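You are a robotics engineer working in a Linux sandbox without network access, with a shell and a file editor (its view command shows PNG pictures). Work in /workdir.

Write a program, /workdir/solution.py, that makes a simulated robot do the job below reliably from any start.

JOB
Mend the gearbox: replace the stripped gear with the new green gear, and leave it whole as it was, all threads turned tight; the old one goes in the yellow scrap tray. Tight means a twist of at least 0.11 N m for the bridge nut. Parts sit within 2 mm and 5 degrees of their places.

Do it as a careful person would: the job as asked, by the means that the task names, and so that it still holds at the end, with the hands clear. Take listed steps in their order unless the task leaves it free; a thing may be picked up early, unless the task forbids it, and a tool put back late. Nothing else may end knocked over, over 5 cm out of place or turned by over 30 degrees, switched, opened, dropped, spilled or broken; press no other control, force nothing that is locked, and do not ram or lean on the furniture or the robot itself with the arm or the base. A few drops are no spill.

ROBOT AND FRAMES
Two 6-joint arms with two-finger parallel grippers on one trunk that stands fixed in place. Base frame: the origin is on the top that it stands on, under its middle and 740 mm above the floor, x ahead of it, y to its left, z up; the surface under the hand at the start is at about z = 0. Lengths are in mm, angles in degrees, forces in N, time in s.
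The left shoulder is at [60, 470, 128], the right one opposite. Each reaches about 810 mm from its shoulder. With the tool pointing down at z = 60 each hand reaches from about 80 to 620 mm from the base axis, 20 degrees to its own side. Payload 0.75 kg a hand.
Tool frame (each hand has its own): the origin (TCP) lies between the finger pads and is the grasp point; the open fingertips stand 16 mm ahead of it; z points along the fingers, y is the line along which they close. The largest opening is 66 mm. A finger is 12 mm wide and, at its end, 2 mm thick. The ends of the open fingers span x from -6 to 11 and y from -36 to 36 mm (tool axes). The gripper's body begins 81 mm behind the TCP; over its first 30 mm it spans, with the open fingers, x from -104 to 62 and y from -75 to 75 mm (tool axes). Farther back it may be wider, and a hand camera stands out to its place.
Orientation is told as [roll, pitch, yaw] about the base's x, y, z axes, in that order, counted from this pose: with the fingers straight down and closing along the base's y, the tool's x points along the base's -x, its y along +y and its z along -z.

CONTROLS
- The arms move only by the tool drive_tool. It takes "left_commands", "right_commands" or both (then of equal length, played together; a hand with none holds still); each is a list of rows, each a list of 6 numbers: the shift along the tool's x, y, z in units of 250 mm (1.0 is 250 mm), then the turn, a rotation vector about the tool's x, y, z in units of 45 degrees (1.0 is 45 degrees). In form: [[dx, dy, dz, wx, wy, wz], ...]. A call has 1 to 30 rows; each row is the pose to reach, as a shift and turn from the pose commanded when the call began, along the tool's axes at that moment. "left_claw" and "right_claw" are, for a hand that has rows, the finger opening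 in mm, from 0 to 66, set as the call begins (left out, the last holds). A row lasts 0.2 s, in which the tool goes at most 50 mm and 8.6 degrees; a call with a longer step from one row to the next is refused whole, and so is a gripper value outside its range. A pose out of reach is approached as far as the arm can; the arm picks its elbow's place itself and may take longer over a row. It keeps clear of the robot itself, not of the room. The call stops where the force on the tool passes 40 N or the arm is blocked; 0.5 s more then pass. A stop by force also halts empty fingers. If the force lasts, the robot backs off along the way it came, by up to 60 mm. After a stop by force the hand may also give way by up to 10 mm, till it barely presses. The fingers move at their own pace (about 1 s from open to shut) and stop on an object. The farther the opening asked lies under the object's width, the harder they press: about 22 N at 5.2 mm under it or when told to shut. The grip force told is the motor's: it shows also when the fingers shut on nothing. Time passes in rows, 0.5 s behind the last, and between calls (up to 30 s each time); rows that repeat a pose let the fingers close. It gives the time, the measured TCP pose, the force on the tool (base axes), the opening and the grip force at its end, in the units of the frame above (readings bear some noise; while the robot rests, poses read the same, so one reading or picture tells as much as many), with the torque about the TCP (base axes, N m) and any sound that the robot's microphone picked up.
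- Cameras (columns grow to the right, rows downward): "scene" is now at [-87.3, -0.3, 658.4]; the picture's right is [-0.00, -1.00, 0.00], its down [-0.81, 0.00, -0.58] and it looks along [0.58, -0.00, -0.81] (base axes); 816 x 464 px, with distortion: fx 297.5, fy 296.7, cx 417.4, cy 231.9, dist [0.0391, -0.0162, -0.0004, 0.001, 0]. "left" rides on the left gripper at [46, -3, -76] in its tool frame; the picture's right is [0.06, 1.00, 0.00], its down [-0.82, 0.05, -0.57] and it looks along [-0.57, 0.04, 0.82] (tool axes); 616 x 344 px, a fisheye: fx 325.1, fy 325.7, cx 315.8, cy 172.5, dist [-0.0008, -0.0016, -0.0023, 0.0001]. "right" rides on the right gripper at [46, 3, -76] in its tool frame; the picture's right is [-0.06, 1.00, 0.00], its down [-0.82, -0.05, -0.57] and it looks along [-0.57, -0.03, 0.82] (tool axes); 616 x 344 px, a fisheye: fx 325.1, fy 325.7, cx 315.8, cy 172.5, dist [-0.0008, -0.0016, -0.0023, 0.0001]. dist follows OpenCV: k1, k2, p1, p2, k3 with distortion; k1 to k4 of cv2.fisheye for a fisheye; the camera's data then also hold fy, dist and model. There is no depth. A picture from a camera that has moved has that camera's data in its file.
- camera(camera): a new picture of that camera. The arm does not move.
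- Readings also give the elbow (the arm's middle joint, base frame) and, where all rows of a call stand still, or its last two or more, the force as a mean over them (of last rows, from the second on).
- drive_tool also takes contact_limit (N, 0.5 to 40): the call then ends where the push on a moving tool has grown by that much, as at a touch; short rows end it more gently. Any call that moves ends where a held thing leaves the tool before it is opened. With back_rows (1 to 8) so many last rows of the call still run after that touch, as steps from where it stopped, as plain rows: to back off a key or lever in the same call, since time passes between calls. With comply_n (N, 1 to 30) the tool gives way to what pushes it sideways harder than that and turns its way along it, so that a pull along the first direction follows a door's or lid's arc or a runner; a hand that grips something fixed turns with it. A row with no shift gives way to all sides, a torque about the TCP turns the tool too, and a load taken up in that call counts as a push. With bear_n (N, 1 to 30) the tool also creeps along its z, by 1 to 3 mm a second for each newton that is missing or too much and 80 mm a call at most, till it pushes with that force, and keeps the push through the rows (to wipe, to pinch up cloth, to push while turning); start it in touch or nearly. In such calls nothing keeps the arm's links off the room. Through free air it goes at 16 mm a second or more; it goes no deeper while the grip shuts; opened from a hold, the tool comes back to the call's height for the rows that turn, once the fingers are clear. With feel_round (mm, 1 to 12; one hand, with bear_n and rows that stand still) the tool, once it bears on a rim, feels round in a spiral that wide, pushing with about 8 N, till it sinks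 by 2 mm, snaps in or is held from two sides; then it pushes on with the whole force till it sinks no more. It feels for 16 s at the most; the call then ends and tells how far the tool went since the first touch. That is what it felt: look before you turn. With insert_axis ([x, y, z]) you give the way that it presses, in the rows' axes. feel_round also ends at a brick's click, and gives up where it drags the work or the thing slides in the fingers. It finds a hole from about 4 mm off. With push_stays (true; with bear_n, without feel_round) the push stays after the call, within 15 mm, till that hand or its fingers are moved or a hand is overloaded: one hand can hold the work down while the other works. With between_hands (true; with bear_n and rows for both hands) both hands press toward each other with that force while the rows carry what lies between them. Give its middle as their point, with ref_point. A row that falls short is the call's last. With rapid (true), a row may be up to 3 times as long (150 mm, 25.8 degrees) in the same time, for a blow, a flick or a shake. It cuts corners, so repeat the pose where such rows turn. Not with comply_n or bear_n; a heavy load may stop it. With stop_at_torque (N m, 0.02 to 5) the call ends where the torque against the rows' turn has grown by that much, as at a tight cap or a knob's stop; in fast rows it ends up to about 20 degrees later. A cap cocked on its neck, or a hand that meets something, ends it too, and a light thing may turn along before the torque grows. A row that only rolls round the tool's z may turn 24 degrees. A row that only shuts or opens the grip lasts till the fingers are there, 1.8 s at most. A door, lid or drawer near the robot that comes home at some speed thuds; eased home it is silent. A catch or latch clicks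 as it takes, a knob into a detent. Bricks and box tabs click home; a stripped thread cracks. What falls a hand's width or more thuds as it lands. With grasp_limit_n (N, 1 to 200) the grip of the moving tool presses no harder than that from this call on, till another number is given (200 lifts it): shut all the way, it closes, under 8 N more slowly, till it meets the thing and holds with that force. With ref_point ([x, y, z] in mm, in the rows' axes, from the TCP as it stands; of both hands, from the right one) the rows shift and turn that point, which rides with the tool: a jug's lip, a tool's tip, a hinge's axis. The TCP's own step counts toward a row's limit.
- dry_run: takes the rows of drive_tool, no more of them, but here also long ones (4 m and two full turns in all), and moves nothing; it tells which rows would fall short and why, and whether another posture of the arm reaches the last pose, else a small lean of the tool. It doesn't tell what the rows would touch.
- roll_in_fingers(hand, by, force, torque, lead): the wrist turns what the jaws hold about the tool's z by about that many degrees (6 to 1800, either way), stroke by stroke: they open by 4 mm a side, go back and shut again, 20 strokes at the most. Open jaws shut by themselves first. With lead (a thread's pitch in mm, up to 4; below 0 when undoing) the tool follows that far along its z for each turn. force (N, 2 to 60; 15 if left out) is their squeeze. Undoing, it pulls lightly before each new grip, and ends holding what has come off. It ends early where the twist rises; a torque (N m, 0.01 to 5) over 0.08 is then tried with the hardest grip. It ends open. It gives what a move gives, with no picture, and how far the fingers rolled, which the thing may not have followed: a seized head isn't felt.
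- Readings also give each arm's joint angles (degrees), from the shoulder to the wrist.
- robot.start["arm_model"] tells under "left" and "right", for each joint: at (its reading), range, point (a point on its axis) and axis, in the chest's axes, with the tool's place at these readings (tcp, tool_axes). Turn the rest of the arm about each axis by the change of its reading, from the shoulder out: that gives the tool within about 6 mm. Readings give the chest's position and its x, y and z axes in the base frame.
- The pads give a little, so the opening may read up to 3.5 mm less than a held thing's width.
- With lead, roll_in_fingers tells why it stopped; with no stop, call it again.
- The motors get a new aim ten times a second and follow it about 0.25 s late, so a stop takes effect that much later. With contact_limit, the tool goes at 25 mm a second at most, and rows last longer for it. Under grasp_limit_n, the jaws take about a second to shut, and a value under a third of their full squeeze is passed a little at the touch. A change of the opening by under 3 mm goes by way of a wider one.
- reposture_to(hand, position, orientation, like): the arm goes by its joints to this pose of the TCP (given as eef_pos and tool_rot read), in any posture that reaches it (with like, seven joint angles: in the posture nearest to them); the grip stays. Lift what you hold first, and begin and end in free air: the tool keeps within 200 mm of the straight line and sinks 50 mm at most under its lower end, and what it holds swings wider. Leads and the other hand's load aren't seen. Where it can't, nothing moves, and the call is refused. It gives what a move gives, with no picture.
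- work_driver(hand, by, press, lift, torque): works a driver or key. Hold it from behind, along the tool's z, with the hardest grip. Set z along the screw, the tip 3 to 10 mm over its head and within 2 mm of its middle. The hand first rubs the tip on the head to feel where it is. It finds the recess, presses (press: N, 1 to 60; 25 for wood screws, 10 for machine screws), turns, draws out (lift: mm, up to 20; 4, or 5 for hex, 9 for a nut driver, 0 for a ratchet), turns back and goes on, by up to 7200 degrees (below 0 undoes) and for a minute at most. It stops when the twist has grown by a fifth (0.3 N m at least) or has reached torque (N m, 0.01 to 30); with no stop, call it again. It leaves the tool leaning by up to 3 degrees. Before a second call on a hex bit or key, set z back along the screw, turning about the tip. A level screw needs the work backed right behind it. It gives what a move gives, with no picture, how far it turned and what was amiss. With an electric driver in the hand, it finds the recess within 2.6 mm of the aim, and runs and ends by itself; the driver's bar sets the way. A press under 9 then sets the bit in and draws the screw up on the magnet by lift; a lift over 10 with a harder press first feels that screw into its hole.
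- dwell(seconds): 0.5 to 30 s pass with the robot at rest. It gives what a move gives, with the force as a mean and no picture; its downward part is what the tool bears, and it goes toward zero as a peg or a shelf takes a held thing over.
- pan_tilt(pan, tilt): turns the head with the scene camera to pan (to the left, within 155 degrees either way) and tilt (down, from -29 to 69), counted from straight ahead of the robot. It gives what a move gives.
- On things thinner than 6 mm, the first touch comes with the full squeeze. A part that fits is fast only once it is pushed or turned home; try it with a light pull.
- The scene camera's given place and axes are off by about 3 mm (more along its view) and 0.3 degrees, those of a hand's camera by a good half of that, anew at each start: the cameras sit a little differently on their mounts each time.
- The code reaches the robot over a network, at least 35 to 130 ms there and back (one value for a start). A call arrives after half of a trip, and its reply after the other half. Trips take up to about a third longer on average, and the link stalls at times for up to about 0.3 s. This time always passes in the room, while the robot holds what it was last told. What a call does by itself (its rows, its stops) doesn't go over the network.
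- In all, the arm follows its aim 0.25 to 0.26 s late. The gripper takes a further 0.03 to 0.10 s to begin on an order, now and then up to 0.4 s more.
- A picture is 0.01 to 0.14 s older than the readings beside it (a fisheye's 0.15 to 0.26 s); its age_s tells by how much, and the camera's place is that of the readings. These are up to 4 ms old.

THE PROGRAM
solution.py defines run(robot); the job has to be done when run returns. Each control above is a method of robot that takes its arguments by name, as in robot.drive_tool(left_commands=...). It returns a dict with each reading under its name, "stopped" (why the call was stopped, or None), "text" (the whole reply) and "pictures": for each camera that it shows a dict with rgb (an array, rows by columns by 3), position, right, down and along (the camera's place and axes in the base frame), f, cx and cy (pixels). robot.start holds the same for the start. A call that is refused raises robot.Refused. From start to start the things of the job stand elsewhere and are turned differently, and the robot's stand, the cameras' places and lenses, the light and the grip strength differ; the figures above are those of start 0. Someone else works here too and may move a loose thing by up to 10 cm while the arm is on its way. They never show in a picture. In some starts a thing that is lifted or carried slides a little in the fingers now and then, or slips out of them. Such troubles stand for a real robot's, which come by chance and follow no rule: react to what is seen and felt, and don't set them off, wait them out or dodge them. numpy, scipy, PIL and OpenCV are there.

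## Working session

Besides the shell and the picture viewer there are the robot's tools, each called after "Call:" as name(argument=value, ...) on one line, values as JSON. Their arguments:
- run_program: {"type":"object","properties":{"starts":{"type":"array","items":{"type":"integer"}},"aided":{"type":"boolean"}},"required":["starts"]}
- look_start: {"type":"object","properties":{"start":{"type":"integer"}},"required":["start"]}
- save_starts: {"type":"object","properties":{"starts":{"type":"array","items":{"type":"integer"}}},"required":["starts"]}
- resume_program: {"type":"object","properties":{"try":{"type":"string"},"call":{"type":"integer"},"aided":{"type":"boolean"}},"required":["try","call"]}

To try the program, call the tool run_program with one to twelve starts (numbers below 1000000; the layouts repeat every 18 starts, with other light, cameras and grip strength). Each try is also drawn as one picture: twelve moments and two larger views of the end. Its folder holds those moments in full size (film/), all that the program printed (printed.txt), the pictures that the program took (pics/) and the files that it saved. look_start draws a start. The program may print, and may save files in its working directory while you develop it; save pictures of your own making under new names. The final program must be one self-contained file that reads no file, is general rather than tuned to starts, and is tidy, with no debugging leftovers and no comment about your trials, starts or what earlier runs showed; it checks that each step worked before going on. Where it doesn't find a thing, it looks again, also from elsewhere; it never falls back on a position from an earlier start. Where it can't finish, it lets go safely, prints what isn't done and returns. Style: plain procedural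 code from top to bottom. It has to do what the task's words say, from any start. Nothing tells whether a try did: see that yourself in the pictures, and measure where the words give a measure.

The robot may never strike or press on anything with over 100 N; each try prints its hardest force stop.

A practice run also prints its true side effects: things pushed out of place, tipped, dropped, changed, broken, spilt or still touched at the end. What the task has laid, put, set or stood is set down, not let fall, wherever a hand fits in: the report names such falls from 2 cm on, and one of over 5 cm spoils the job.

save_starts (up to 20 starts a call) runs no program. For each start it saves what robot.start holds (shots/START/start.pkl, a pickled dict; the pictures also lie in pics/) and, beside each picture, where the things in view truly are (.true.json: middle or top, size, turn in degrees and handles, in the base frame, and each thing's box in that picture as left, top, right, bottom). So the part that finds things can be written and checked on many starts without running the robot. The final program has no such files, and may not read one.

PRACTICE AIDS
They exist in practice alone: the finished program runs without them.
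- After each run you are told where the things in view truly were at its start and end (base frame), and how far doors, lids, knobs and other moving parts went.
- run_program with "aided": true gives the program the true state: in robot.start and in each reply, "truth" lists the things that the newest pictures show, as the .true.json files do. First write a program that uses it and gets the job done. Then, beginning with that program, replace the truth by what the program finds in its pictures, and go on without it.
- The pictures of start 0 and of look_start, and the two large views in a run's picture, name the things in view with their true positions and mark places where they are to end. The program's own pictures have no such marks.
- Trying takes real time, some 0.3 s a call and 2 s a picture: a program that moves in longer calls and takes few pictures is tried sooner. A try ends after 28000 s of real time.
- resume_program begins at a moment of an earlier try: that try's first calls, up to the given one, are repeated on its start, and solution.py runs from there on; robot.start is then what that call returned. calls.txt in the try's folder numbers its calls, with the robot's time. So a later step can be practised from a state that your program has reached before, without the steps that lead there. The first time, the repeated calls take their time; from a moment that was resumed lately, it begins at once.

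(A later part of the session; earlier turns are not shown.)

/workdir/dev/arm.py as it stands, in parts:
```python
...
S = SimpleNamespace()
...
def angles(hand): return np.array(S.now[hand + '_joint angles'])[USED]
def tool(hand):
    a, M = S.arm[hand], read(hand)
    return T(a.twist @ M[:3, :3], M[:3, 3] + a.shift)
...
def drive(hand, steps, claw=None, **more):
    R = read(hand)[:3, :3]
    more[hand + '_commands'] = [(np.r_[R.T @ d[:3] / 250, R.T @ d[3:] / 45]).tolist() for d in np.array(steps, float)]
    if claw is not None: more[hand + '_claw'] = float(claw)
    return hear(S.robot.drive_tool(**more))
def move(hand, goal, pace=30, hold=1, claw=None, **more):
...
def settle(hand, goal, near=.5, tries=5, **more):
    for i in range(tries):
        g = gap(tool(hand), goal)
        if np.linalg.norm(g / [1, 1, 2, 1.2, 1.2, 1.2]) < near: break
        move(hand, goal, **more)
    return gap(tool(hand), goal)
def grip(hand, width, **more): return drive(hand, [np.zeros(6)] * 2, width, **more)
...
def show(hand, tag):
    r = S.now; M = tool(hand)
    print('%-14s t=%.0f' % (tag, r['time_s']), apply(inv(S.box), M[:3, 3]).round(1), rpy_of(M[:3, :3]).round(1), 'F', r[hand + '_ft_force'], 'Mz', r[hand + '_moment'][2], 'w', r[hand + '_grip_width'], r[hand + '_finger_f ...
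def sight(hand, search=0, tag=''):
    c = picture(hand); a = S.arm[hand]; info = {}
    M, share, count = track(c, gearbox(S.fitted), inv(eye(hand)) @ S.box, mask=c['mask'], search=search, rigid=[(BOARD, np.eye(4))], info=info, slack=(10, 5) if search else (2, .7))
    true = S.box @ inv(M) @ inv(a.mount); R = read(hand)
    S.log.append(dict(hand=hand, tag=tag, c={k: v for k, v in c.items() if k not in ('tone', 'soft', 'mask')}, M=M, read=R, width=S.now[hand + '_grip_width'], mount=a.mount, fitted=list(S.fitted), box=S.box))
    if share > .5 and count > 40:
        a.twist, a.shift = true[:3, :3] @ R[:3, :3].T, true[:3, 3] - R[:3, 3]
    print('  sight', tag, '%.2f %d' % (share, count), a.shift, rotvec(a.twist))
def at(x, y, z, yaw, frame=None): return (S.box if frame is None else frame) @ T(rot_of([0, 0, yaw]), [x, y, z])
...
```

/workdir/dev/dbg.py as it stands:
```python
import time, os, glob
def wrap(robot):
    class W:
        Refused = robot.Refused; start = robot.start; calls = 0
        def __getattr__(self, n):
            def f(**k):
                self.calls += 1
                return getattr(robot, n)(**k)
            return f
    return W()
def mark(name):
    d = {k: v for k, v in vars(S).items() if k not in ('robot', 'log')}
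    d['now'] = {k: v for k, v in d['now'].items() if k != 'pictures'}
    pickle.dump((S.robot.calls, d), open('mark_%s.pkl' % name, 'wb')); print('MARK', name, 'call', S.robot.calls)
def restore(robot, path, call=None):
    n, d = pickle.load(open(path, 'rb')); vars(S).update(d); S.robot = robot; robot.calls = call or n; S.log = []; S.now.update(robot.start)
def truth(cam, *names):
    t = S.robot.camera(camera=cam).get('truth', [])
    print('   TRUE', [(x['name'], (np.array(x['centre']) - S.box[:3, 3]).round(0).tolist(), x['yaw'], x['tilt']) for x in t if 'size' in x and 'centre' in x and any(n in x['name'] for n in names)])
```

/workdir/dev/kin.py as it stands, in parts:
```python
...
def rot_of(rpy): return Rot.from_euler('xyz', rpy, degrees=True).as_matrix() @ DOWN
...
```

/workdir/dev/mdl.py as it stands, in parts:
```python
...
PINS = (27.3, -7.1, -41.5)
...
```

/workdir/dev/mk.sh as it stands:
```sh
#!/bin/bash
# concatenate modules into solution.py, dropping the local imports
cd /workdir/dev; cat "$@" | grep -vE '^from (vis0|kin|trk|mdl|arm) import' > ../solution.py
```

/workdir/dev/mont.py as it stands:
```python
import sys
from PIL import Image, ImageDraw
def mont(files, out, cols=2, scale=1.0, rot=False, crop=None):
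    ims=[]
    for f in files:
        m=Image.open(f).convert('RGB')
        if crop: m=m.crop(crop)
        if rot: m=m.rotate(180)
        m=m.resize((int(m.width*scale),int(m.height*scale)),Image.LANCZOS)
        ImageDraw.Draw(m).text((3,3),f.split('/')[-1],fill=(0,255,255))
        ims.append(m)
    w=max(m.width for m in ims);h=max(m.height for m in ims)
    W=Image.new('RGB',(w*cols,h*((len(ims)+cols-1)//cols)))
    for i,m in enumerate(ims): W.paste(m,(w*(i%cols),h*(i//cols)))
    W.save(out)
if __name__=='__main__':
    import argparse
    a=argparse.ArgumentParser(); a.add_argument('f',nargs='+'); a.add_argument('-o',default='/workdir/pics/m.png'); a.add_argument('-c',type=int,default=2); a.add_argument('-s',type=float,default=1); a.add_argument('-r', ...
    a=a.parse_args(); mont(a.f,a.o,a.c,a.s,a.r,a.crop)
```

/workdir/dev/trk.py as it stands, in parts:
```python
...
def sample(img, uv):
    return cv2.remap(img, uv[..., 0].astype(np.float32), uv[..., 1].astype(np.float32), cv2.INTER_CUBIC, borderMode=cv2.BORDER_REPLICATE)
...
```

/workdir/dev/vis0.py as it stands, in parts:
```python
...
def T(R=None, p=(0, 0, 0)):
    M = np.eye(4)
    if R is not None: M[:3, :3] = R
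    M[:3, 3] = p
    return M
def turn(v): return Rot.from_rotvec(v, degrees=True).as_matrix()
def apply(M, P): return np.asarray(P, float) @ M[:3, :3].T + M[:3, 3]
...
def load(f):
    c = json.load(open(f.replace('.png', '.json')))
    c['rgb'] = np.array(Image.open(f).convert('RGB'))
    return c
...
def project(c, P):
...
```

View /workdir/start0/pics/000_scene.png

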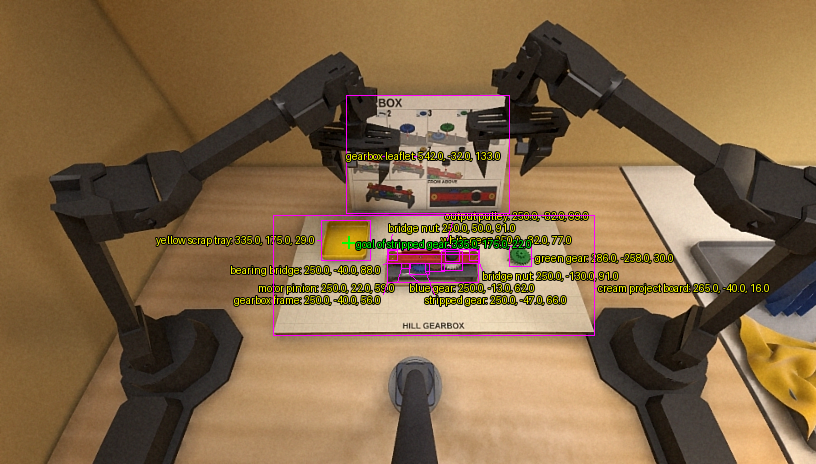

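```bash
cd /workdir; ls runs/013_start1 runs/013_start1/pics; cat runs/013_start1/printed.txt | tail -50; python3 -c "
import json
t=json.load(open('shots/1/pics/000_scene.true.json'))
print(json.dumps(t)[:6000])"; ls shots/1/pics
```

```text
runs/013_start1:
calls.txt
film
film.png
log.pkl
mark_c.pkl
pics
printed.txt
solution.py

runs/013_start1/pics:
314_right.json
314_right.png
318_right.json
318_right.png
321_right.json
321_right.png
322_scene.json
322_scene.png
324_scene.json
324_scene.png
326_right.json
326_right.png
327_scene.json
327_scene.png
329_scene.json
329_scene.png
331_right.json
331_right.png
333_right.json
333_right.png
335_right.json
335_right.png
337_right.json
337_right.png
339_right.json
339_right.png
341_right.json
341_right.png
343_right.json
343_right.png
345_right.json
345_right.png
347_right.json
347_right.png
348_scene.json
348_scene.png
  sight bridge held 0.36 26 [-1.8   0.18  1.7 ] [2.19 2.77 2.75]
  sight bridge held 1.00 21 [-1.8   0.18  1.7 ] [2.19 2.77 2.75]
   TRUE [('white gear', [-87.0, -15.0, 53.0], -90.0, 1), ('bearing bridge', [-86.0, 27.0, 71.0], -90.0, 1), ('output pulley', [-87.0, -15.0, 74.0], -90.0, 1)]
   TRUE [('white gear', [-88.0, -18.0, 49.0], -90.0, 10), ('bearing bridge', [-87.0, 27.0, 59.0], -90.0, 10), ('output pulley', [-88.0, -14.0, 70.0], -90.0, 10)]
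down           t=370 [-86.   22.6  63. ] [-0.2  9.9 90.1] F [-1.3, -4.4, -0.8] Mz -0.03 w 25.3 32.9 stopped in row 1 (right hand): the force on the tool changed by as much as was asked; the commanded pose now lies on the row's line, as far along as the tool got
   TRUE [('white gear', [-87.0, -15.0, 42.0], -90.0, 7), ('bearing bridge', [-87.0, 28.0, 51.0], -90.0, 9), ('output pulley', [-87.0, -13.0, 63.0], -90.0, 7)]
   TRUE [('white gear', [-88.0, -19.0, 41.0], -90.0, 4), ('bearing bridge', [-88.0, 24.0, 47.0], -91.0, 7), ('output pulley', [-89.0, -18.0, 63.0], -90.0, 4)]
  sight open 1.00 152 [-1.63 -0.03  2.57] [2.11 2.71 3.15]
  sight open 1.00 58 [-2.21 -0.58  2.44] [2.04 2.63 2.94]
  sight open 0.82 61 [-1.22 -0.17  2.88] [2.17 2.58 2.39]
  sight open 0.86 75 [-1.23  0.22  1.93] [2.01 2.44 2.55]
  sight open 0.92 101 [-1.92  0.51  2.33] [1.92 2.2  2.48]
  sight open 0.91 87 [-1.77  0.86  2.48] [1.73 2.16 2.91]
  sight open 0.93 82 [-0.73 -0.1   1.84] [1.75 2.1  3.31]
   TRUE [('white gear', [-88.0, -19.0, 41.0], -90.0, 4), ('bearing bridge', [-88.0, 24.0, 47.0], -91.0, 7), ('output pulley', [-89.0, -18.0, 63.0], -90.0, 4)]
MARK c call 303
{"time_s": 0.0, "things": [{"name": "blue gear", "centre": [350.0, -13.0, 62.0], "size": [51.0, 51.0, 16.0], "yaw": -90.0, "tilt": 0, "foot_top_z": [54.0, 70.0], "box": [409, 247, 431, 260]}, {"name": "green gear", "centre": [336.0, -252.0, 30.0], "size": [51.0, 51.0, 24.0], "yaw": -56.0, "tilt": 0, "foot_top_z": [18.0, 42.0], "box": [522, 251, 548, 273]}, {"name": "white gear", "centre": [350.0, -81.0, 77.0], "size": [51.0, 51.0, 46.0], "yaw": -90.0, "tilt": 0, "foot_top_z": [54.0, 100.0], "box": [443, 235, 467, 255]}, {"name": "bearing bridge", "centre": [350.0, -40.0, 88.0], "size": [204.0, 26.0, 14.0], "yaw": -90.0, "tilt": 0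, "foot_top_z": [81.0, 95.0], "box": [384, 233, 486, 248]}, {"name": "bridge nut", "centre": [350.0, 50.0, 91.0], "size": [20.0, 20.0, 12.0], "yaw": -90.0, "tilt": 0, "foot_top_z": [85.0, 97.0], "box": [384, 234, 395, 244]}, {"name": "bridge nut", "centre": [350.0, -130.0, 91.0], "size": [20.0, 20.0, 12.0], "yaw": -90.0, "tilt": 0, "foot_top_z": [85.0, 97.0], "box": [475, 234, 485, 244]}, {"name": "output pulley", "centre": [350.0, -81.0, 99.0], "size": [30.0, 30.0, 13.0], "yaw": -90.0, "tilt": 0, "foot_top_z": [92.0, 105.0], "box": [448, 229, 464, 245]}, {"name": "stripped gear", "centre": [350.0, -47.0, 66.0], "size": [51.0, 51.0, 24.0], "yaw": -90.0, "tilt": 0, "foot_top_z": [54.0, 78.0], "box": [425, 247, 447, 257]}, {"name": "yellow scrap tray", "top": [435.0, 175.0, 22.0], "size": [102.0, 102.0], "yaw": -90.0}, {"name": "motor pinion", "centre": [350.0, 22.0, 59.0], "moves": "turns", "axis": [0.0, 0.0, 1.0], "pivot": [350.0, 22.0, 59.0], "now": 0.0, "shut_open": [0.0, 360.0], "box": [399, 247, 410, 254]}, {"name": "gearbox frame", "centre": [350.0, -40.0, 56.0], "size": [206.0, 64.0, 76.0], "yaw": -90.0, "tilt": 0, "foot_top_z": [18.0, 95.0], "box": [384, 238, 485, 271]}, {"name": "yellow scrap tray", "centre": [435.0, 175.0, 29.0], "size": [110.0, 110.0, 22.0], "yaw": -90.0, "tilt": 0, "foot_top_z": [18.0, 40.0], "box": [309, 206, 364, 248]}, {"name": "cream project board", "centre": [365.0, -40.0, 16.0], "size": [680.0, 320.0, 32.0], "yaw": -90.0, "tilt": 0, "foot_top_z": [0.0, 32.0], "box": [257, 201, 616, 328]}, {"name": "gearbox leaflet", "centre": [635.0, -40.0, 133.0], "size": [420.0, 193.0, 265.0], "yaw": -90.0, "tilt": 0, "foot_top_z": [0.0, 265.0], "box": [343, 69, 519, 201]}]}
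000_left.json
000_left.png
000_left.true.json
000_right.json
000_right.png
000_right.true.json
000_scene.json
000_scene.png
000_scene.true.json
```

```bash
cd /workdir; python3 dev/mont.py runs/013_start1/pics/{321,335,337,341,343,345}_right.png -r -c 2 -s 1.3 -o pics/m.png
```

```text
(no output)
```

View /workdir/pics/m.png

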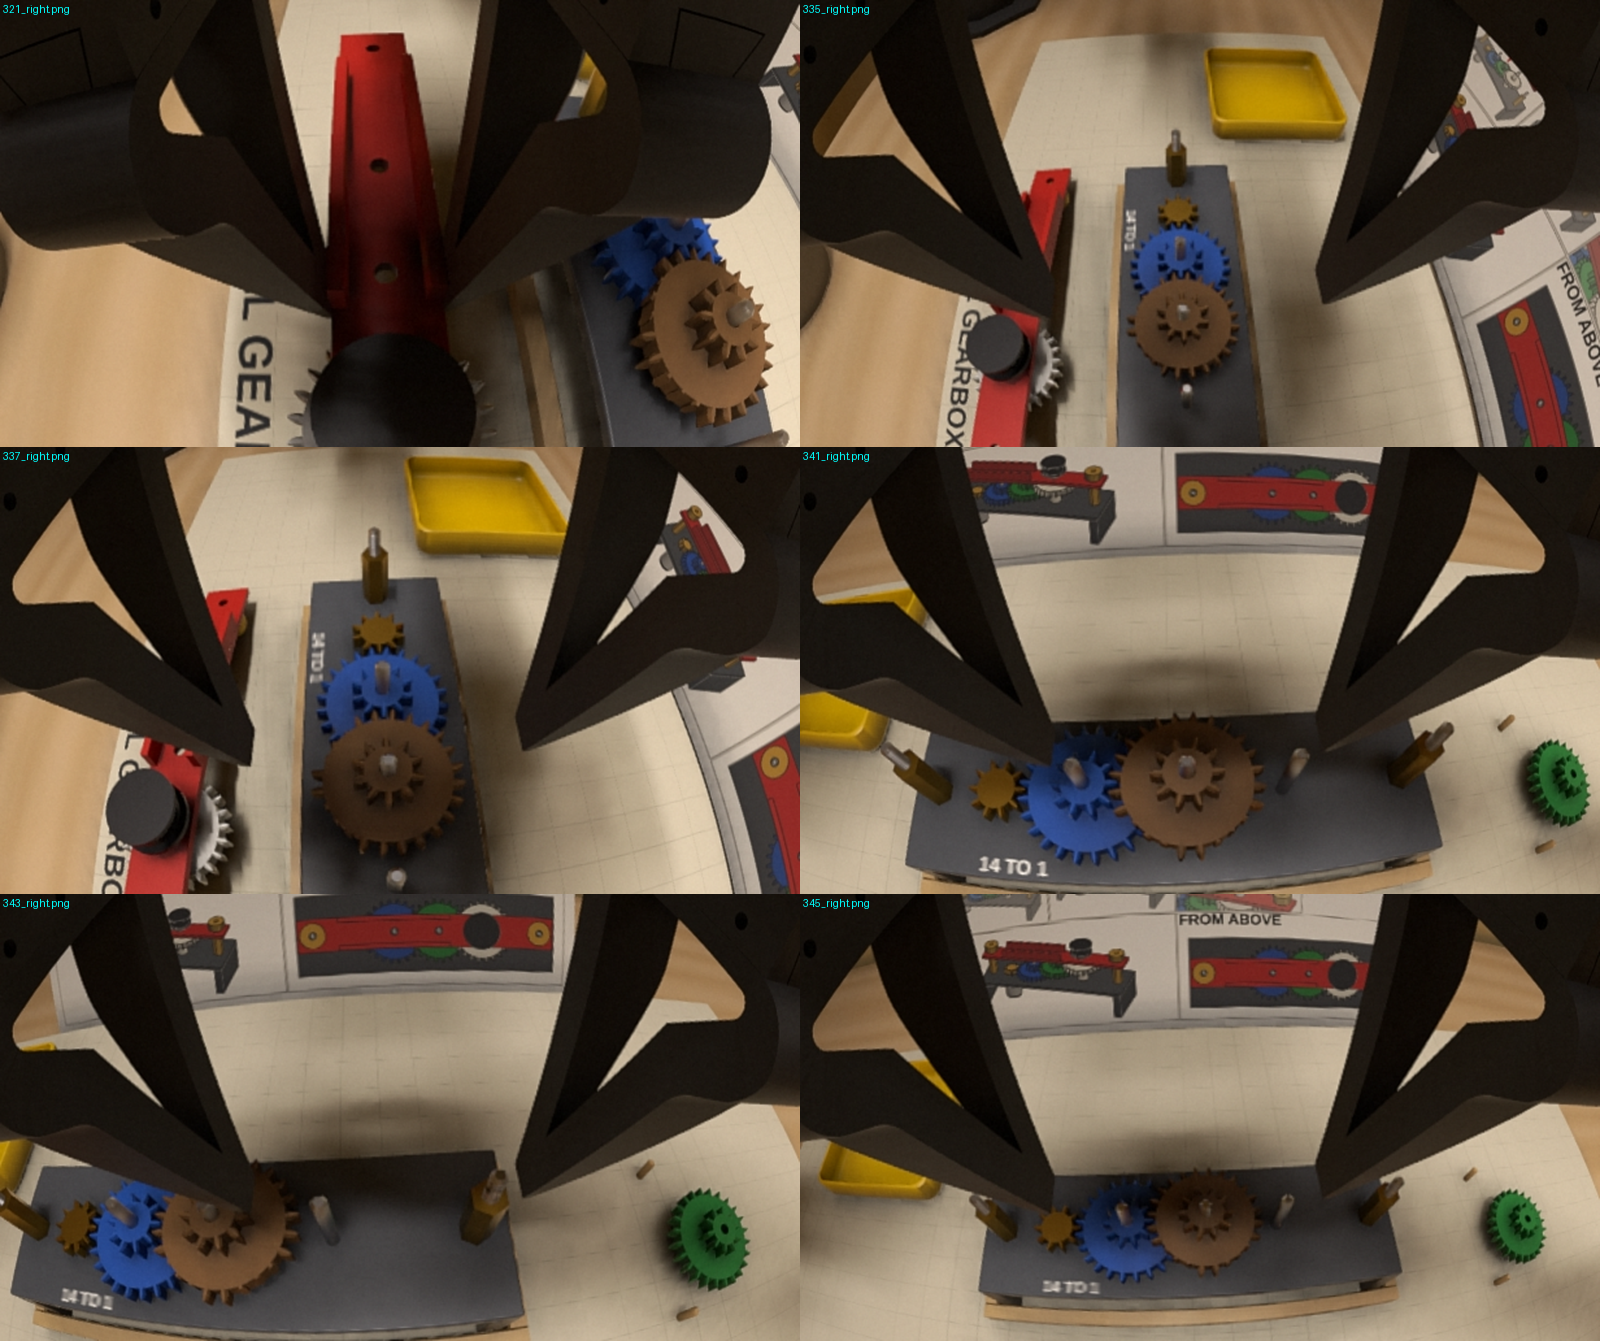

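```bash
cd /workdir; cat > dev/t5.py <<'EOF'
import sys; sys.path.insert(0,'/workdir/dev')
from mdl import *
import pickle
L=pickle.load(open('/workdir/runs/013_start1/log.pkl','rb'))
print([ (i,l['tag']) for i,l in enumerate(L)])
def plan(c,M,z,x0,x1,y0,y1,k=10):
    ys,xs=np.meshgrid(np.arange(y1,y0,-1/k),np.arange(x1,x0,-1/k))
    uv=project(c,apply(M,np.stack([xs,ys,0*xs+z],-1)))
    m=sample(c['rgb'],uv); m=(255*(m/255.)**.6).astype('uint8').copy()
    return m
l=L[5]; c=l['c']; M=l['M']
ims=[]
for z,y,rs in ((70,-7.1,(25.5,21.3)),(78,-7.1,(11.5,7,2.5)),(62,27.3,(25.5,21.3))):
    m=plan(c,M,z,-28,28,y-28,y+28)
    for r in rs: cv2.circle(m,(280,280),int(r*10),(0,255,255),1)
    ims.append(m)
Image.fromarray(np.hstack(ims)).save('/workdir/pics/m.png')
EOF
python3 dev/t5.py
```

```text
[(0, 'bridge held'), (1, 'bridge held'), (2, 'open'), (3, 'open'), (4, 'open'), (5, 'open'), (6, 'open'), (7, 'open'), (8, 'open')]
```

View /workdir/pics/m.png

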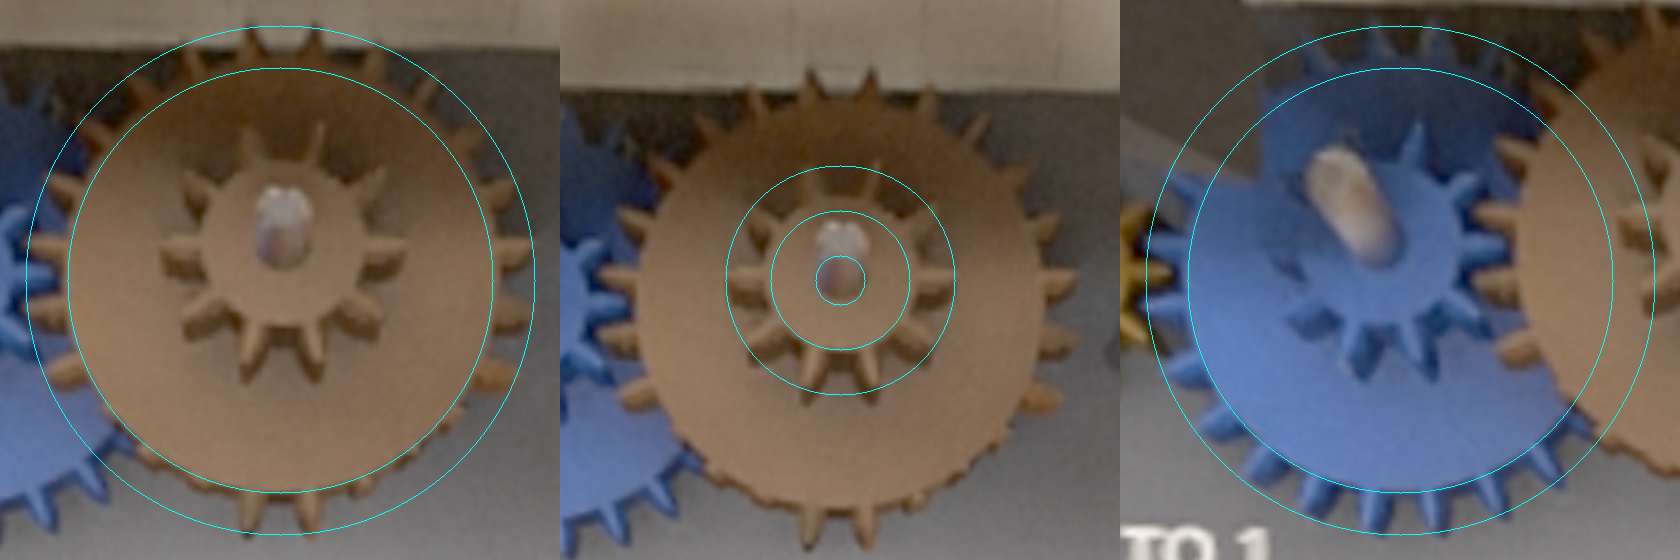

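```bash
cd /workdir; cat > dev/e6.py <<'EOF'
def run(robot):
    robot=wrap(robot); restore(robot,'/workdir/runs/013_start1/mark_c.pkl',302); h='right'; Y=PINS[1]
    try:
        S.fitted=['blue','old']
        move(h,at(0,Y,135,90),claw=66); sight(h,tag='over')
        settle(h,at(0,Y,100,90)); sight(h,tag='over'); print(settle(h,at(0,Y,74,90))); sight(h,tag='at')
        grip(h,0); show(h,'gripped'); sight(h,tag='held')
        move(h,at(0,Y,95,90),pace=5); show(h,'lift'); sight(h,tag='held'); truth('scene','stripped','frame','blue')
        move(h,at(0,Y,112,90),pace=5); show(h,'lift'); sight(h,tag='held'); truth('scene','stripped','frame','blue')
        mark('g')
        for dx,dy,yaw in ((0,0,0),(0,0,7.5),(1,0,0),(2,0,0),(0,2,0),(3,0,0)):
            print('try',dx,dy,yaw,settle(h,at(dx,Y+dy,108,90+yaw),near=.35))
            r=move(h,at(dx,Y+dy,74,90+yaw),pace=2,contact_limit=5); show(h,'down'); sight(h,tag='down'); truth('scene','stripped','blue')
            move(h,at(dx,Y+dy,108,90+yaw),pace=5)
    finally:
        pickle.dump(S.log,open('log.pkl','wb'))
EOF
dev/mk.sh vis0.py kin.py trk.py mdl.py arm.py dbg.py e6.py; tail -8 runs/013_start1/calls.txt | cut -c1-150
```

```text
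297 382.9 s camera
298 384.2 s drive_tool
299 384.2 s camera
300 385.7 s drive_tool
301 385.8 s camera
302 387.2 s drive_tool
303 387.3 s camera
304 387.4 s camera
```

Call:
resume_program(try="013_start1", call=302, aided=true)

```text
start 1: the program ran to its end; ended at 452 s after 71 calls; force stops 0; side effects: gb stripped is still touched; picture: runs/014_start1/film.png
truly, at the start (base frame, mm): blue gear middle [350.0, -13.0, 62.0], turned -90.0 degrees; green gear middle [336.0, -252.0, 30.0], turned -56.0 degrees; white gear middle [350.0, -81.0, 77.0], turned -90.0 degrees; bearing bridge middle [350.0, -40.0, 88.0], turned -90.0 degrees; bridge nut middle [350.0, 50.0, 91.0], turned -90.0 degrees; bridge nut middle [350.0, -130.0, 91.0], turned -90.0 degrees; output pulley middle [350.0, -81.0, 99.0], turned -90.0 degrees; stripped gear middle [350.0, -47.0, 66.0], turned -90.0 degrees; yellow scrap tray top [435.0, 175.0, 22.0], turned -90.0 degrees; motor pinion middle [350.0, 22.0, 59.0], turned to 0.0 degrees (shut 0.0, open 360.0); gearbox frame middle [350.0, -40.0, 56.0], turned -90.0 degrees; yellow scrap tray middle [435.0, 175.0, 29.0], turned -90.0 degrees; cream project board middle [365.0, -40.0, 16.0], turned -90.0 degrees; gearbox leaflet middle [635.0, -40.0, 133.0], turned -90.0 degrees
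truly, at the end (base frame, mm): blue gear middle [349.0, -13.0, 67.0], turned -91.0 degrees; green gear middle [336.0, -252.0, 30.0], turned -56.0 degrees; white gear middle [262.0, -59.0, 41.0], turned -90.0 degrees; bearing bridge middle [262.0, -16.0, 47.0], turned -91.0 degrees; bridge nut middle [265.0, 65.0, 24.0], turned -129.0 degrees; bridge nut middle [265.0, -119.0, 24.0], turned 170.0 degrees; output pulley middle [261.0, -58.0, 63.0], turned -90.0 degrees; stripped gear middle [349.0, -47.0, 105.0], turned -90.0 degrees; yellow scrap tray top [435.0, 175.0, 22.0], turned -90.0 degrees; gearbox frame middle [348.0, -40.0, 61.0], turned -91.0 degrees; motor pinion middle [349.0, 22.0, 64.0], turned to 0.3 degrees (shut 0.0, open 360.0); cream project board middle [365.0, -40.0, 16.0], turned -90.0 degrees; yellow scrap tray middle [435.0, 175.0, 29.0], turned -90.0 degrees; gearbox leaflet middle [635.0, -40.0, 133.0], turned -90.0 degrees
truly, parts that move: motor pinion turns from 0 (shut) to 360 (open) degrees: 0 at the start, 0 to 0.3 on the way, 0.3 at the end
.97 115 [-1.27 -0.91  2.5 ] [2.18 2.19 2.6 ]
   TRUE [('blue gear', [-1.0, 27.0, 62.0], -90.0, 0), ('stripped gear', [-1.0, -7.0, 66.0], -90.0, 0)]
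try 0 0 7.5 [ 0.07  0.21 -1.3  -0.12  0.13  0.26]
down           t=420 [  0.2  -7.7 109.2] [-0.1  0.  97.2] F [0.5, 0.0, 0.9] Mz 0.01 w 49.3 32.4 stopped in row 4 (right hand): the force on the tool changed by as much as was asked; the commanded pose now lies on the row's line, as far along as the tool got
  sight down 0.62 81 [ 2.96 -0.61 -1.79] [2.52 2.2  3.48]
   TRUE [('blue gear', [-1.0, 27.0, 67.0], -91.0, 10), ('stripped gear', [0.0, -7.0, 102.0], -83.0, 0)]
try 1 0 0 [-0.46  0.51 -0.21  0.15 -0.09  0.16]
down           t=428 [  0.8  -8.7 105.6] [ 0.2  0.3 89.9] F [-2.2, -3.1, -0.7] Mz 0.01 w 49.3 32.8 stopped in row 4 (right hand): the force on the tool changed by as much as was asked; the commanded pose now lies on the row's line, as far along as the tool got
  sight down 0.57 51 [ 2.57 -0.48 -1.14] [2.56 2.22 3.62]
   TRUE [('blue gear', [-1.0, 27.0, 67.0], -91.0, 10), ('stripped gear', [-4.0, -8.0, 102.0], -91.0, 1)]
try 2 0 0 [-0.27  0.88  1.44  0.11 -0.   -0.08]
down           t=435 [  2.8  -7.  106. ] [-0.3 -0.3 90.2] F [3.0, 1.9, 2.8] Mz 0.0 w 49.3 32.5 stopped in row 2 (right hand): the force on the tool changed by as much as was asked; the commanded pose now lies on the row's line, as far along as the tool got
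  sight down 0.67 86 [ 2.47 -0.36 -0.96] [2.45 2.22 3.5 ]
   TRUE [('blue gear', [-1.0, 27.0, 67.0], -91.0, 10), ('stripped gear', [-2.0, -6.0, 102.0], -91.0, 0)]
try 0 2 0 [ 1.33  0.26  1.16  0.12 -0.29 -0.05]
down           t=443 [ -0.2  -5.  106.2] [ 0.  -0.1 89.7] F [-1.4, -3.2, -1.5] Mz -0.01 w 49.3 32.4 stopped in row 4 (right hand): the force on the tool changed by as much as was asked; the commanded pose now lies on the row's line, as far along as the tool got
  sight down 0.54 48 [ 2.44 -0.32 -0.54] [2.46 2.23 3.6 ]
   TRUE [('blue gear', [-1.0, 27.0, 67.0], -91.0, 10), ('stripped gear', [-5.0, -5.0, 102.0], -91.0, 0)]
try 3 0 0 [-0.74  1.32  0.54  0.11 -0.11  0.15]
down           t=451 [  4.   -6.5 106.4] [-0.2 -0.5 89.7] F [3.1, 3.5, 3.7] Mz -0.02 w 49.3 33.2 stopped in row 5 (right hand): the force on the tool changed by as much as was asked; the commanded pose now lies on the row's line, as far along as the tool got
  sight down 0.76 58 [ 2.56 -0.32 -1.03] [2.41 2.24 3.49]
   TRUE [('blue gear', [-1.0, 27.0, 67.0], -91.0, 10), ('stripped gear', [0.0, -6.0, 102.0], -91.0, 0)]
```

```bash
cd /workdir; head -16 runs/014_start1/printed.txt | cut -c1-250; ls runs/014_start1/pics/*right.png | head -12; python3 dev/mont.py $(ls runs/014_start1/pics/*right.png | head -8 | tail -6) -r -c 2 -s 1.2 -o pics/m.png
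```

```text
  sight over 0.99 83 [-1.83  0.81  3.36] [1.84 2.09 2.91]
  sight over 0.98 136 [-1.57  0.14  3.14] [1.81 2.13 2.67]
[ 0.17  0.06 -0.34  0.05 -0.07 -0.  ]
  sight at 0.97 135 [-1.29 -0.19  2.53] [2.14 2.14 2.39]
gripped        t=401 [ 0.1 -7.7 73.7] [ 0.1 -0.2 89.5] F [0.9, 1.3, 0.1] Mz 0.0 w 49.3 32.8 
  sight held 0.97 115 [-1.48 -0.52  2.55] [2.21 2.14 2.38]
lift           t=403 [ 0.6 -7.2 91.7] [ 0.1  0.2 90. ] F [-1.3, -1.6, -3.3] Mz -0.06 w 49.3 32.8 
  sight held 0.90 109 [-2.04 -1.11  1.44] [2.13 2.16 2.38]
   TRUE [('blue gear', [0.0, 27.0, 62.0], -90.0, 0), ('stripped gear', [0.0, -7.0, 85.0], -90.0, 0), ('gearbox frame', [0.0, 0.0, 56.0], -90.0, 0)]
lift           t=405 [ -0.9  -7.7 111.1] [ 0.2  0.  90.1] F [-0.6, 0.2, -2.0] Mz 0.0 w 49.3 32.6 
  sight held 0.70 63 [-1.93 -0.91  2.56] [2.11 2.24 2.8 ]
   TRUE [('blue gear', [0.0, 27.0, 62.0], -90.0, 0), ('stripped gear', [-1.0, -7.0, 105.0], -89.0, 0), ('gearbox frame', [0.0, 0.0, 56.0], -90.0, 0)]
MARK g call 322
try 0 0 0 [-0.17  0.01 -0.26 -0.26  0.01 -0.03]
down           t=411 [-0.9 -8.4 73.8] [-0.  0. 90.] F [1.3, 0.5, 4.7] Mz -0.02 w 49.3 33.0 
  sight down 0.97 115 [-1.27 -0.91  2.5 ] [2.18 2.19 2.6 ]
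runs/014_start1/pics/350_right.png
runs/014_start1/pics/356_right.png
runs/014_start1/pics/360_right.png
runs/014_start1/pics/362_right.png
runs/014_start1/pics/364_right.png
runs/014_start1/pics/367_right.png
runs/014_start1/pics/372_right.png
runs/014_start1/pics/381_right.png
runs/014_start1/pics/390_right.png
runs/014_start1/pics/399_right.png
runs/014_start1/pics/408_right.png
runs/014_start1/pics/417_right.png
```

View /workdir/pics/m.png

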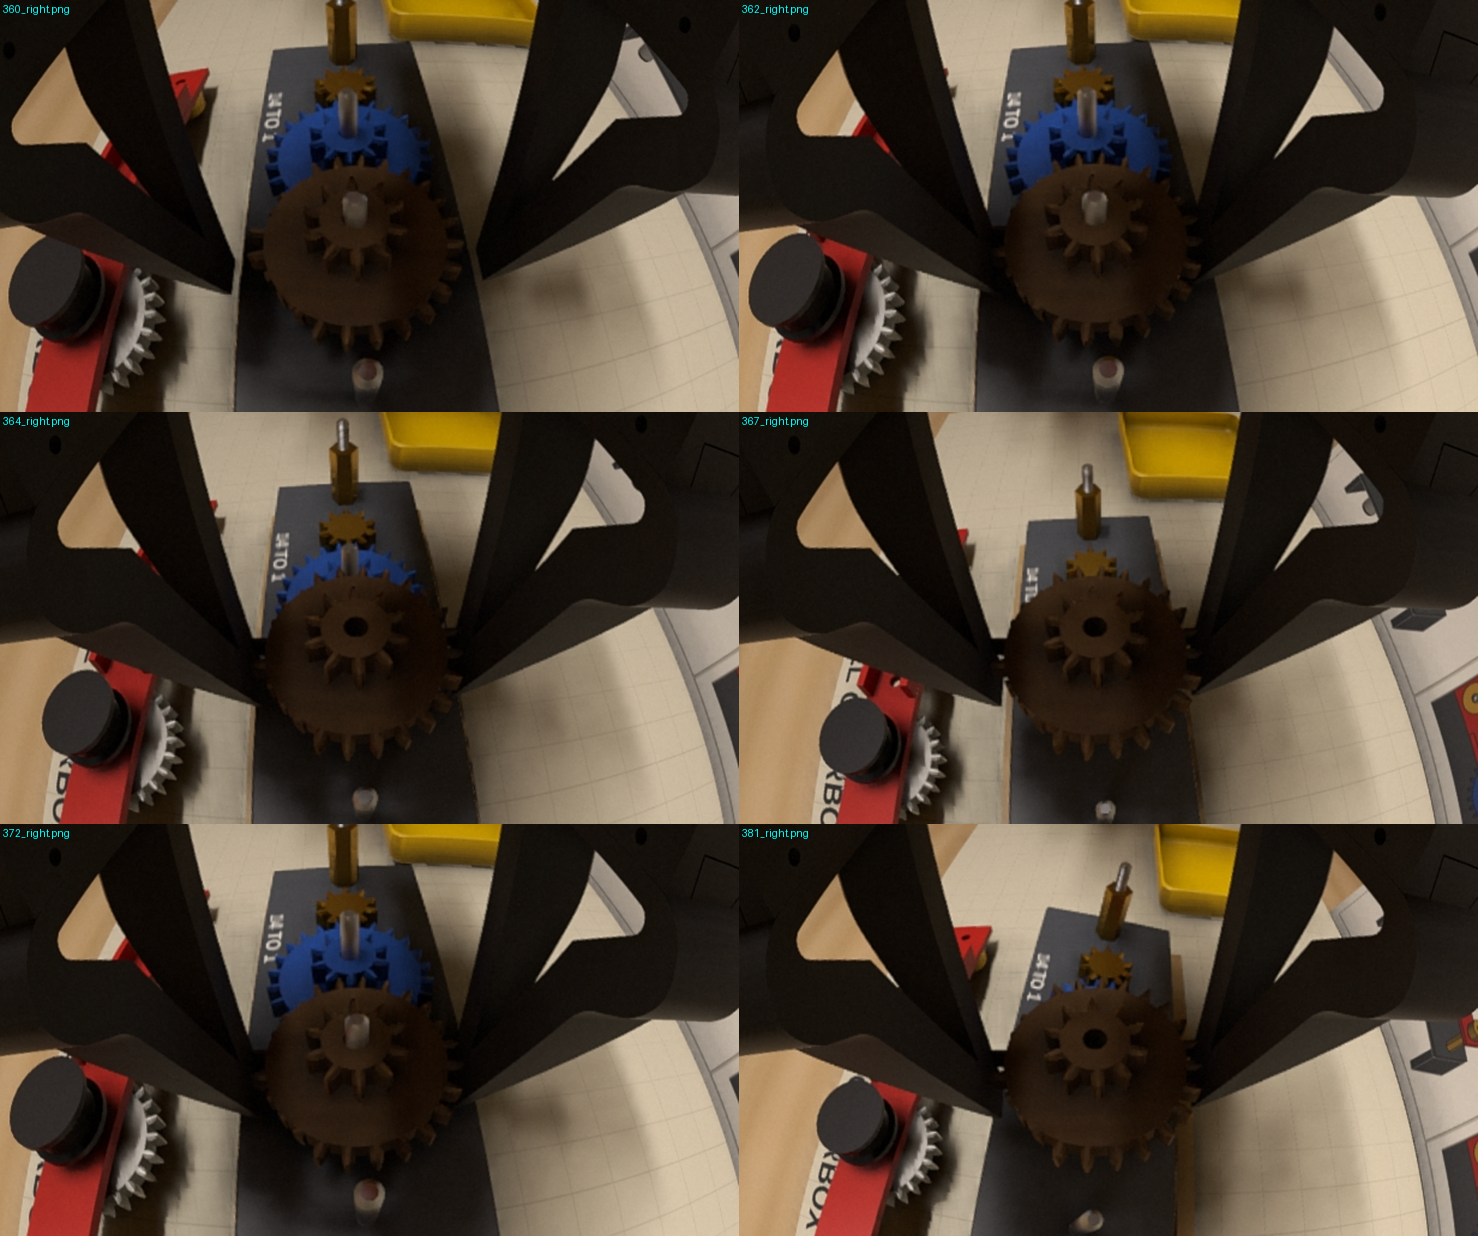

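```bash
cd /workdir; ls runs/014_start1/film; python3 - <<'EOF'
from PIL import Image
import glob
f=sorted(glob.glob('/workdir/runs/014_start1/film/*'))
print([Image.open(x).size for x in f if x.endswith('png') or x.endswith('jpg')])
import pickle,numpy as np
s=pickle.load(open('/workdir/shots/1/start.pkl','rb'))
for k,v in s['arm_model']['right'].items(): print(k,np.round(v,1).tolist())
EOF
```

```text
00_361s.png
01_383s.png
02_403s.png
03_405s.png
04_411s.png
05_420s.png
06_420s.png
07_428s.png
08_436s.png
09_444s.png
10_451s.png
11_452s.png
[(640, 400), (640, 400), (640, 400), (640, 400), (640, 400), (640, 400), (640, 400), (640, 400), (640, 400), (640, 400), (640, 400), (640, 400)]
at [51.3, 13.2, 0.0, 68.9, 0.1, 99.3, 50.9]
range [[-175.0, 175.0], [-104.0, 70.0], [0.0, 0.0], [2.0, 178.0], [-175.0, 175.0], [-105.0, 126.0], [-175.0, 175.0]]
point [[60.0, -470.0, -48.0], [60.0, -470.0, 0.0], [60.0, -470.0, 0.0], [139.1, -371.4, 278.6], [263.0, -216.9, 306.3], [325.0, -139.7, 320.1], [323.4, -141.5, 215.4]]
axis [[0.0, 0.0, 1.0], [-0.8, 0.6, 0.0], [0.0, 0.0, 0.0], [-0.8, 0.6, 0.0], [0.6, 0.8, 0.1], [-0.8, 0.6, 0.0], [-0.0, -0.0, -1.0]]Traceback (most recent call last):
  File "<stdin>", line 7, in <module>
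    return _wrapfunc(a, 'round', decimals=decimals, out=out)
    return _wrapit(obj, method, *args, **kwds)
    result = getattr(arr, method)(*args, **kwds)
numpy._core._exceptions._UFuncOutputCastingError: Cannot cast ufunc 'multiply' output from dtype('float64') to dtype('bool') with casting rule 'same_kind'
```

View /workdir/runs/014_start1/film.png

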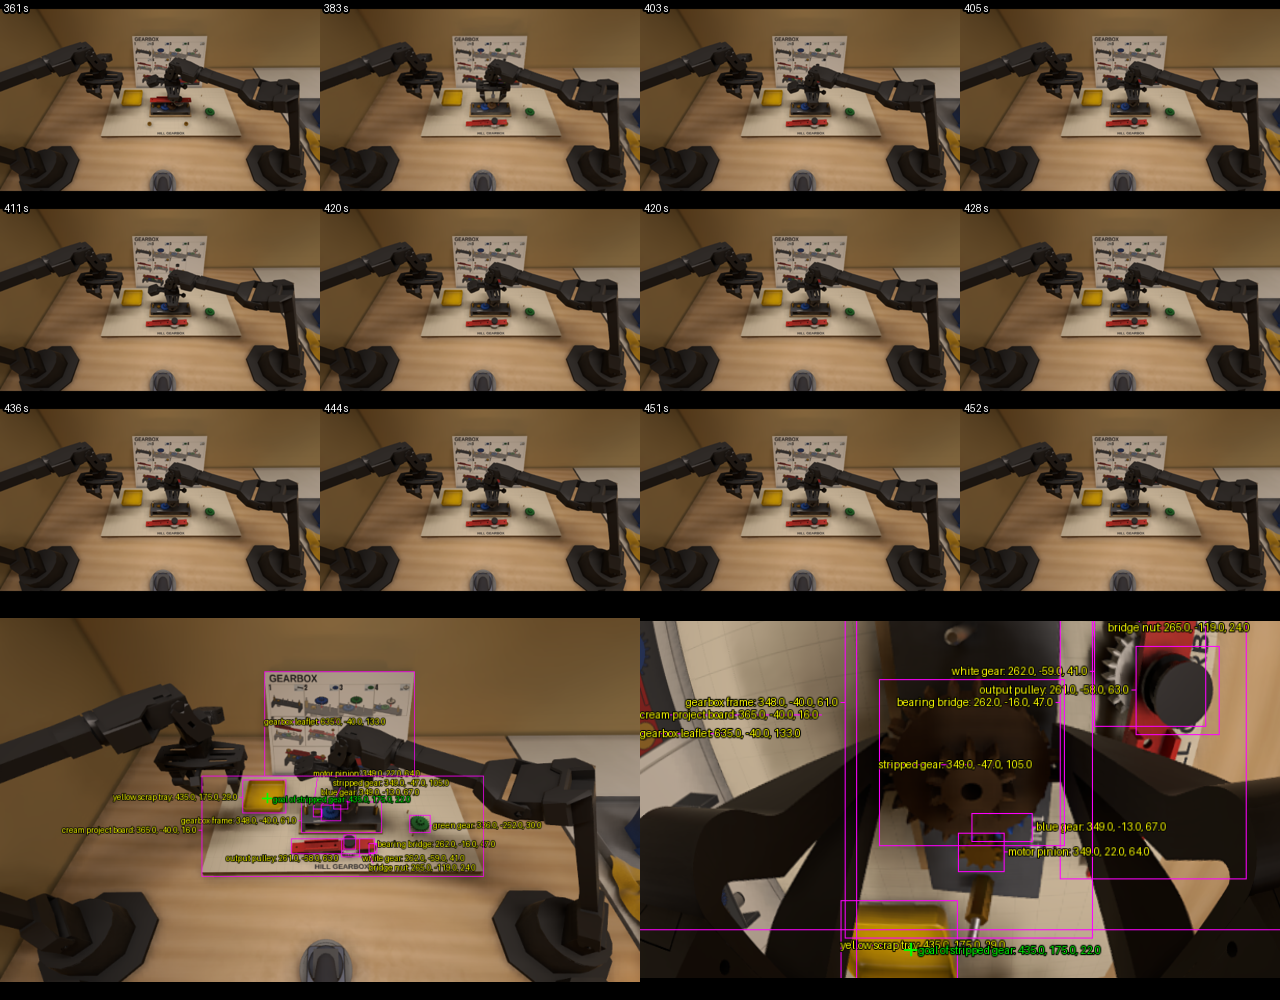

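```bash
cd /workdir; python3 - <<'EOF'
from PIL import Image
import numpy as np
ims=[]
for f in ('01_383s','02_403s','05_420s'):
    m=Image.open('/workdir/runs/014_start1/film/%s.png'%f).convert('RGB').crop((250,100,430,260)).resize((540,480),Image.LANCZOS)
    ims.append((255*(np.array(m)/255.)**.55).astype('uint8'))
Image.fromarray(np.hstack(ims)).save('/workdir/pics/m.png')
EOF
```

```text
(no output)
```

View /workdir/pics/m.png

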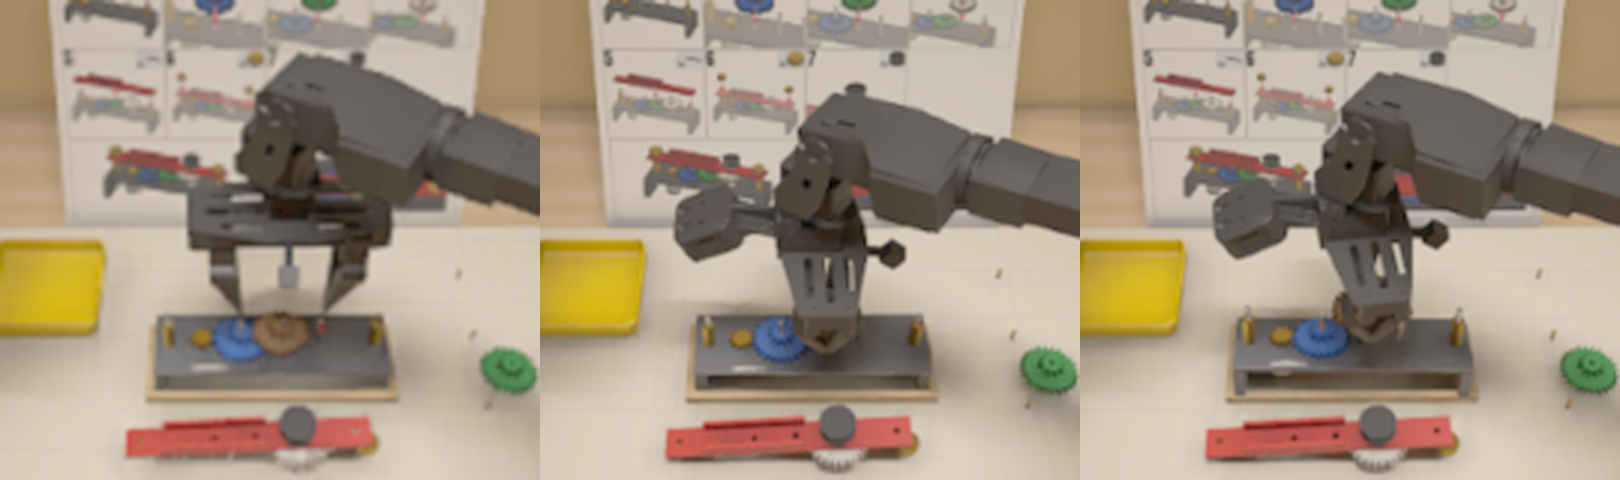

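```bash
cd /workdir; grep -n "" runs/014_start1/calls.txt | sed -n 318,326p; cat > dev/e6.py <<'EOF'
def leaning(x,y,z,lean):
    return S.box@T(turn([-lean,0,0])@rot_of([0,0,-90*np.sign(lean)]),[x,y,z])
def run(robot):
    robot=wrap(robot); restore(robot,'/workdir/runs/014_start1/mark_g.pkl',320); h='right'; Y=PINS[1]
    try:
        S.fitted=['blue']
        move(h,at(0,Y,125,90)); move(h,at(0,Y,125,0)); move(h,at(0,Y,125,-90)); sight(h,tag='turned'); show(h,'turned')
        l='left'; show(l,'left'); print(angles(l))
        move(l,leaning(0,130,150,50),claw=42); print(angles(l)); show(l,'left'); sight(l,search=25,tag='lean')
        print(settle(l,leaning(0,92,85,50),near=1)); sight(l,tag='lean'); print(settle(l,leaning(0,92,80,50),near=1))
        for z in (74,70,66,62):
            drive(l,[np.array([0,0,-5.,0,0,0])]*3); show(l,'press')
        sight(l,tag='pressing'); truth('scene','frame','stripped')
        mark('h')
        for dx,dy,yaw in ((0,0,0),(0,0,7.5),(1,0,0),(2,0,0),(0,2,0),(-3,0,0)):
            settle(h,at(dx,Y+dy,113,-90+yaw),near=.35); sight(h,tag='over')
            print('try',dx,dy,yaw,settle(h,at(dx,Y+dy,110,-90+yaw),near=.35))
            r=move(h,at(dx,Y+dy,94,-90+yaw),pace=2,hold=2); show(h,'down')
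            if tool(h)[2,3]<98: r=move(h,at(dx,Y+dy,73,-90+yaw),pace=3,hold=2); show(h,'down')
            sight(h,tag='down'); truth('scene','stripped','frame')
            move(h,at(dx,Y+dy,113,-90+yaw),pace=5); show(l,'holder')
    finally:
        pickle.dump(S.log,open('log.pkl','wb'))
EOF
dev/mk.sh vis0.py kin.py trk.py mdl.py arm.py dbg.py e6.py
```

```text
318:318 402.7 s camera
319:319 402.8 s camera
320:320 404.6 s drive_tool
321:321 404.7 s camera
322:322 404.8 s camera
323:323 405.8 s drive_tool
324:324 406.8 s drive_tool
325:325 411.2 s drive_tool
326:326 411.2 s camera
```

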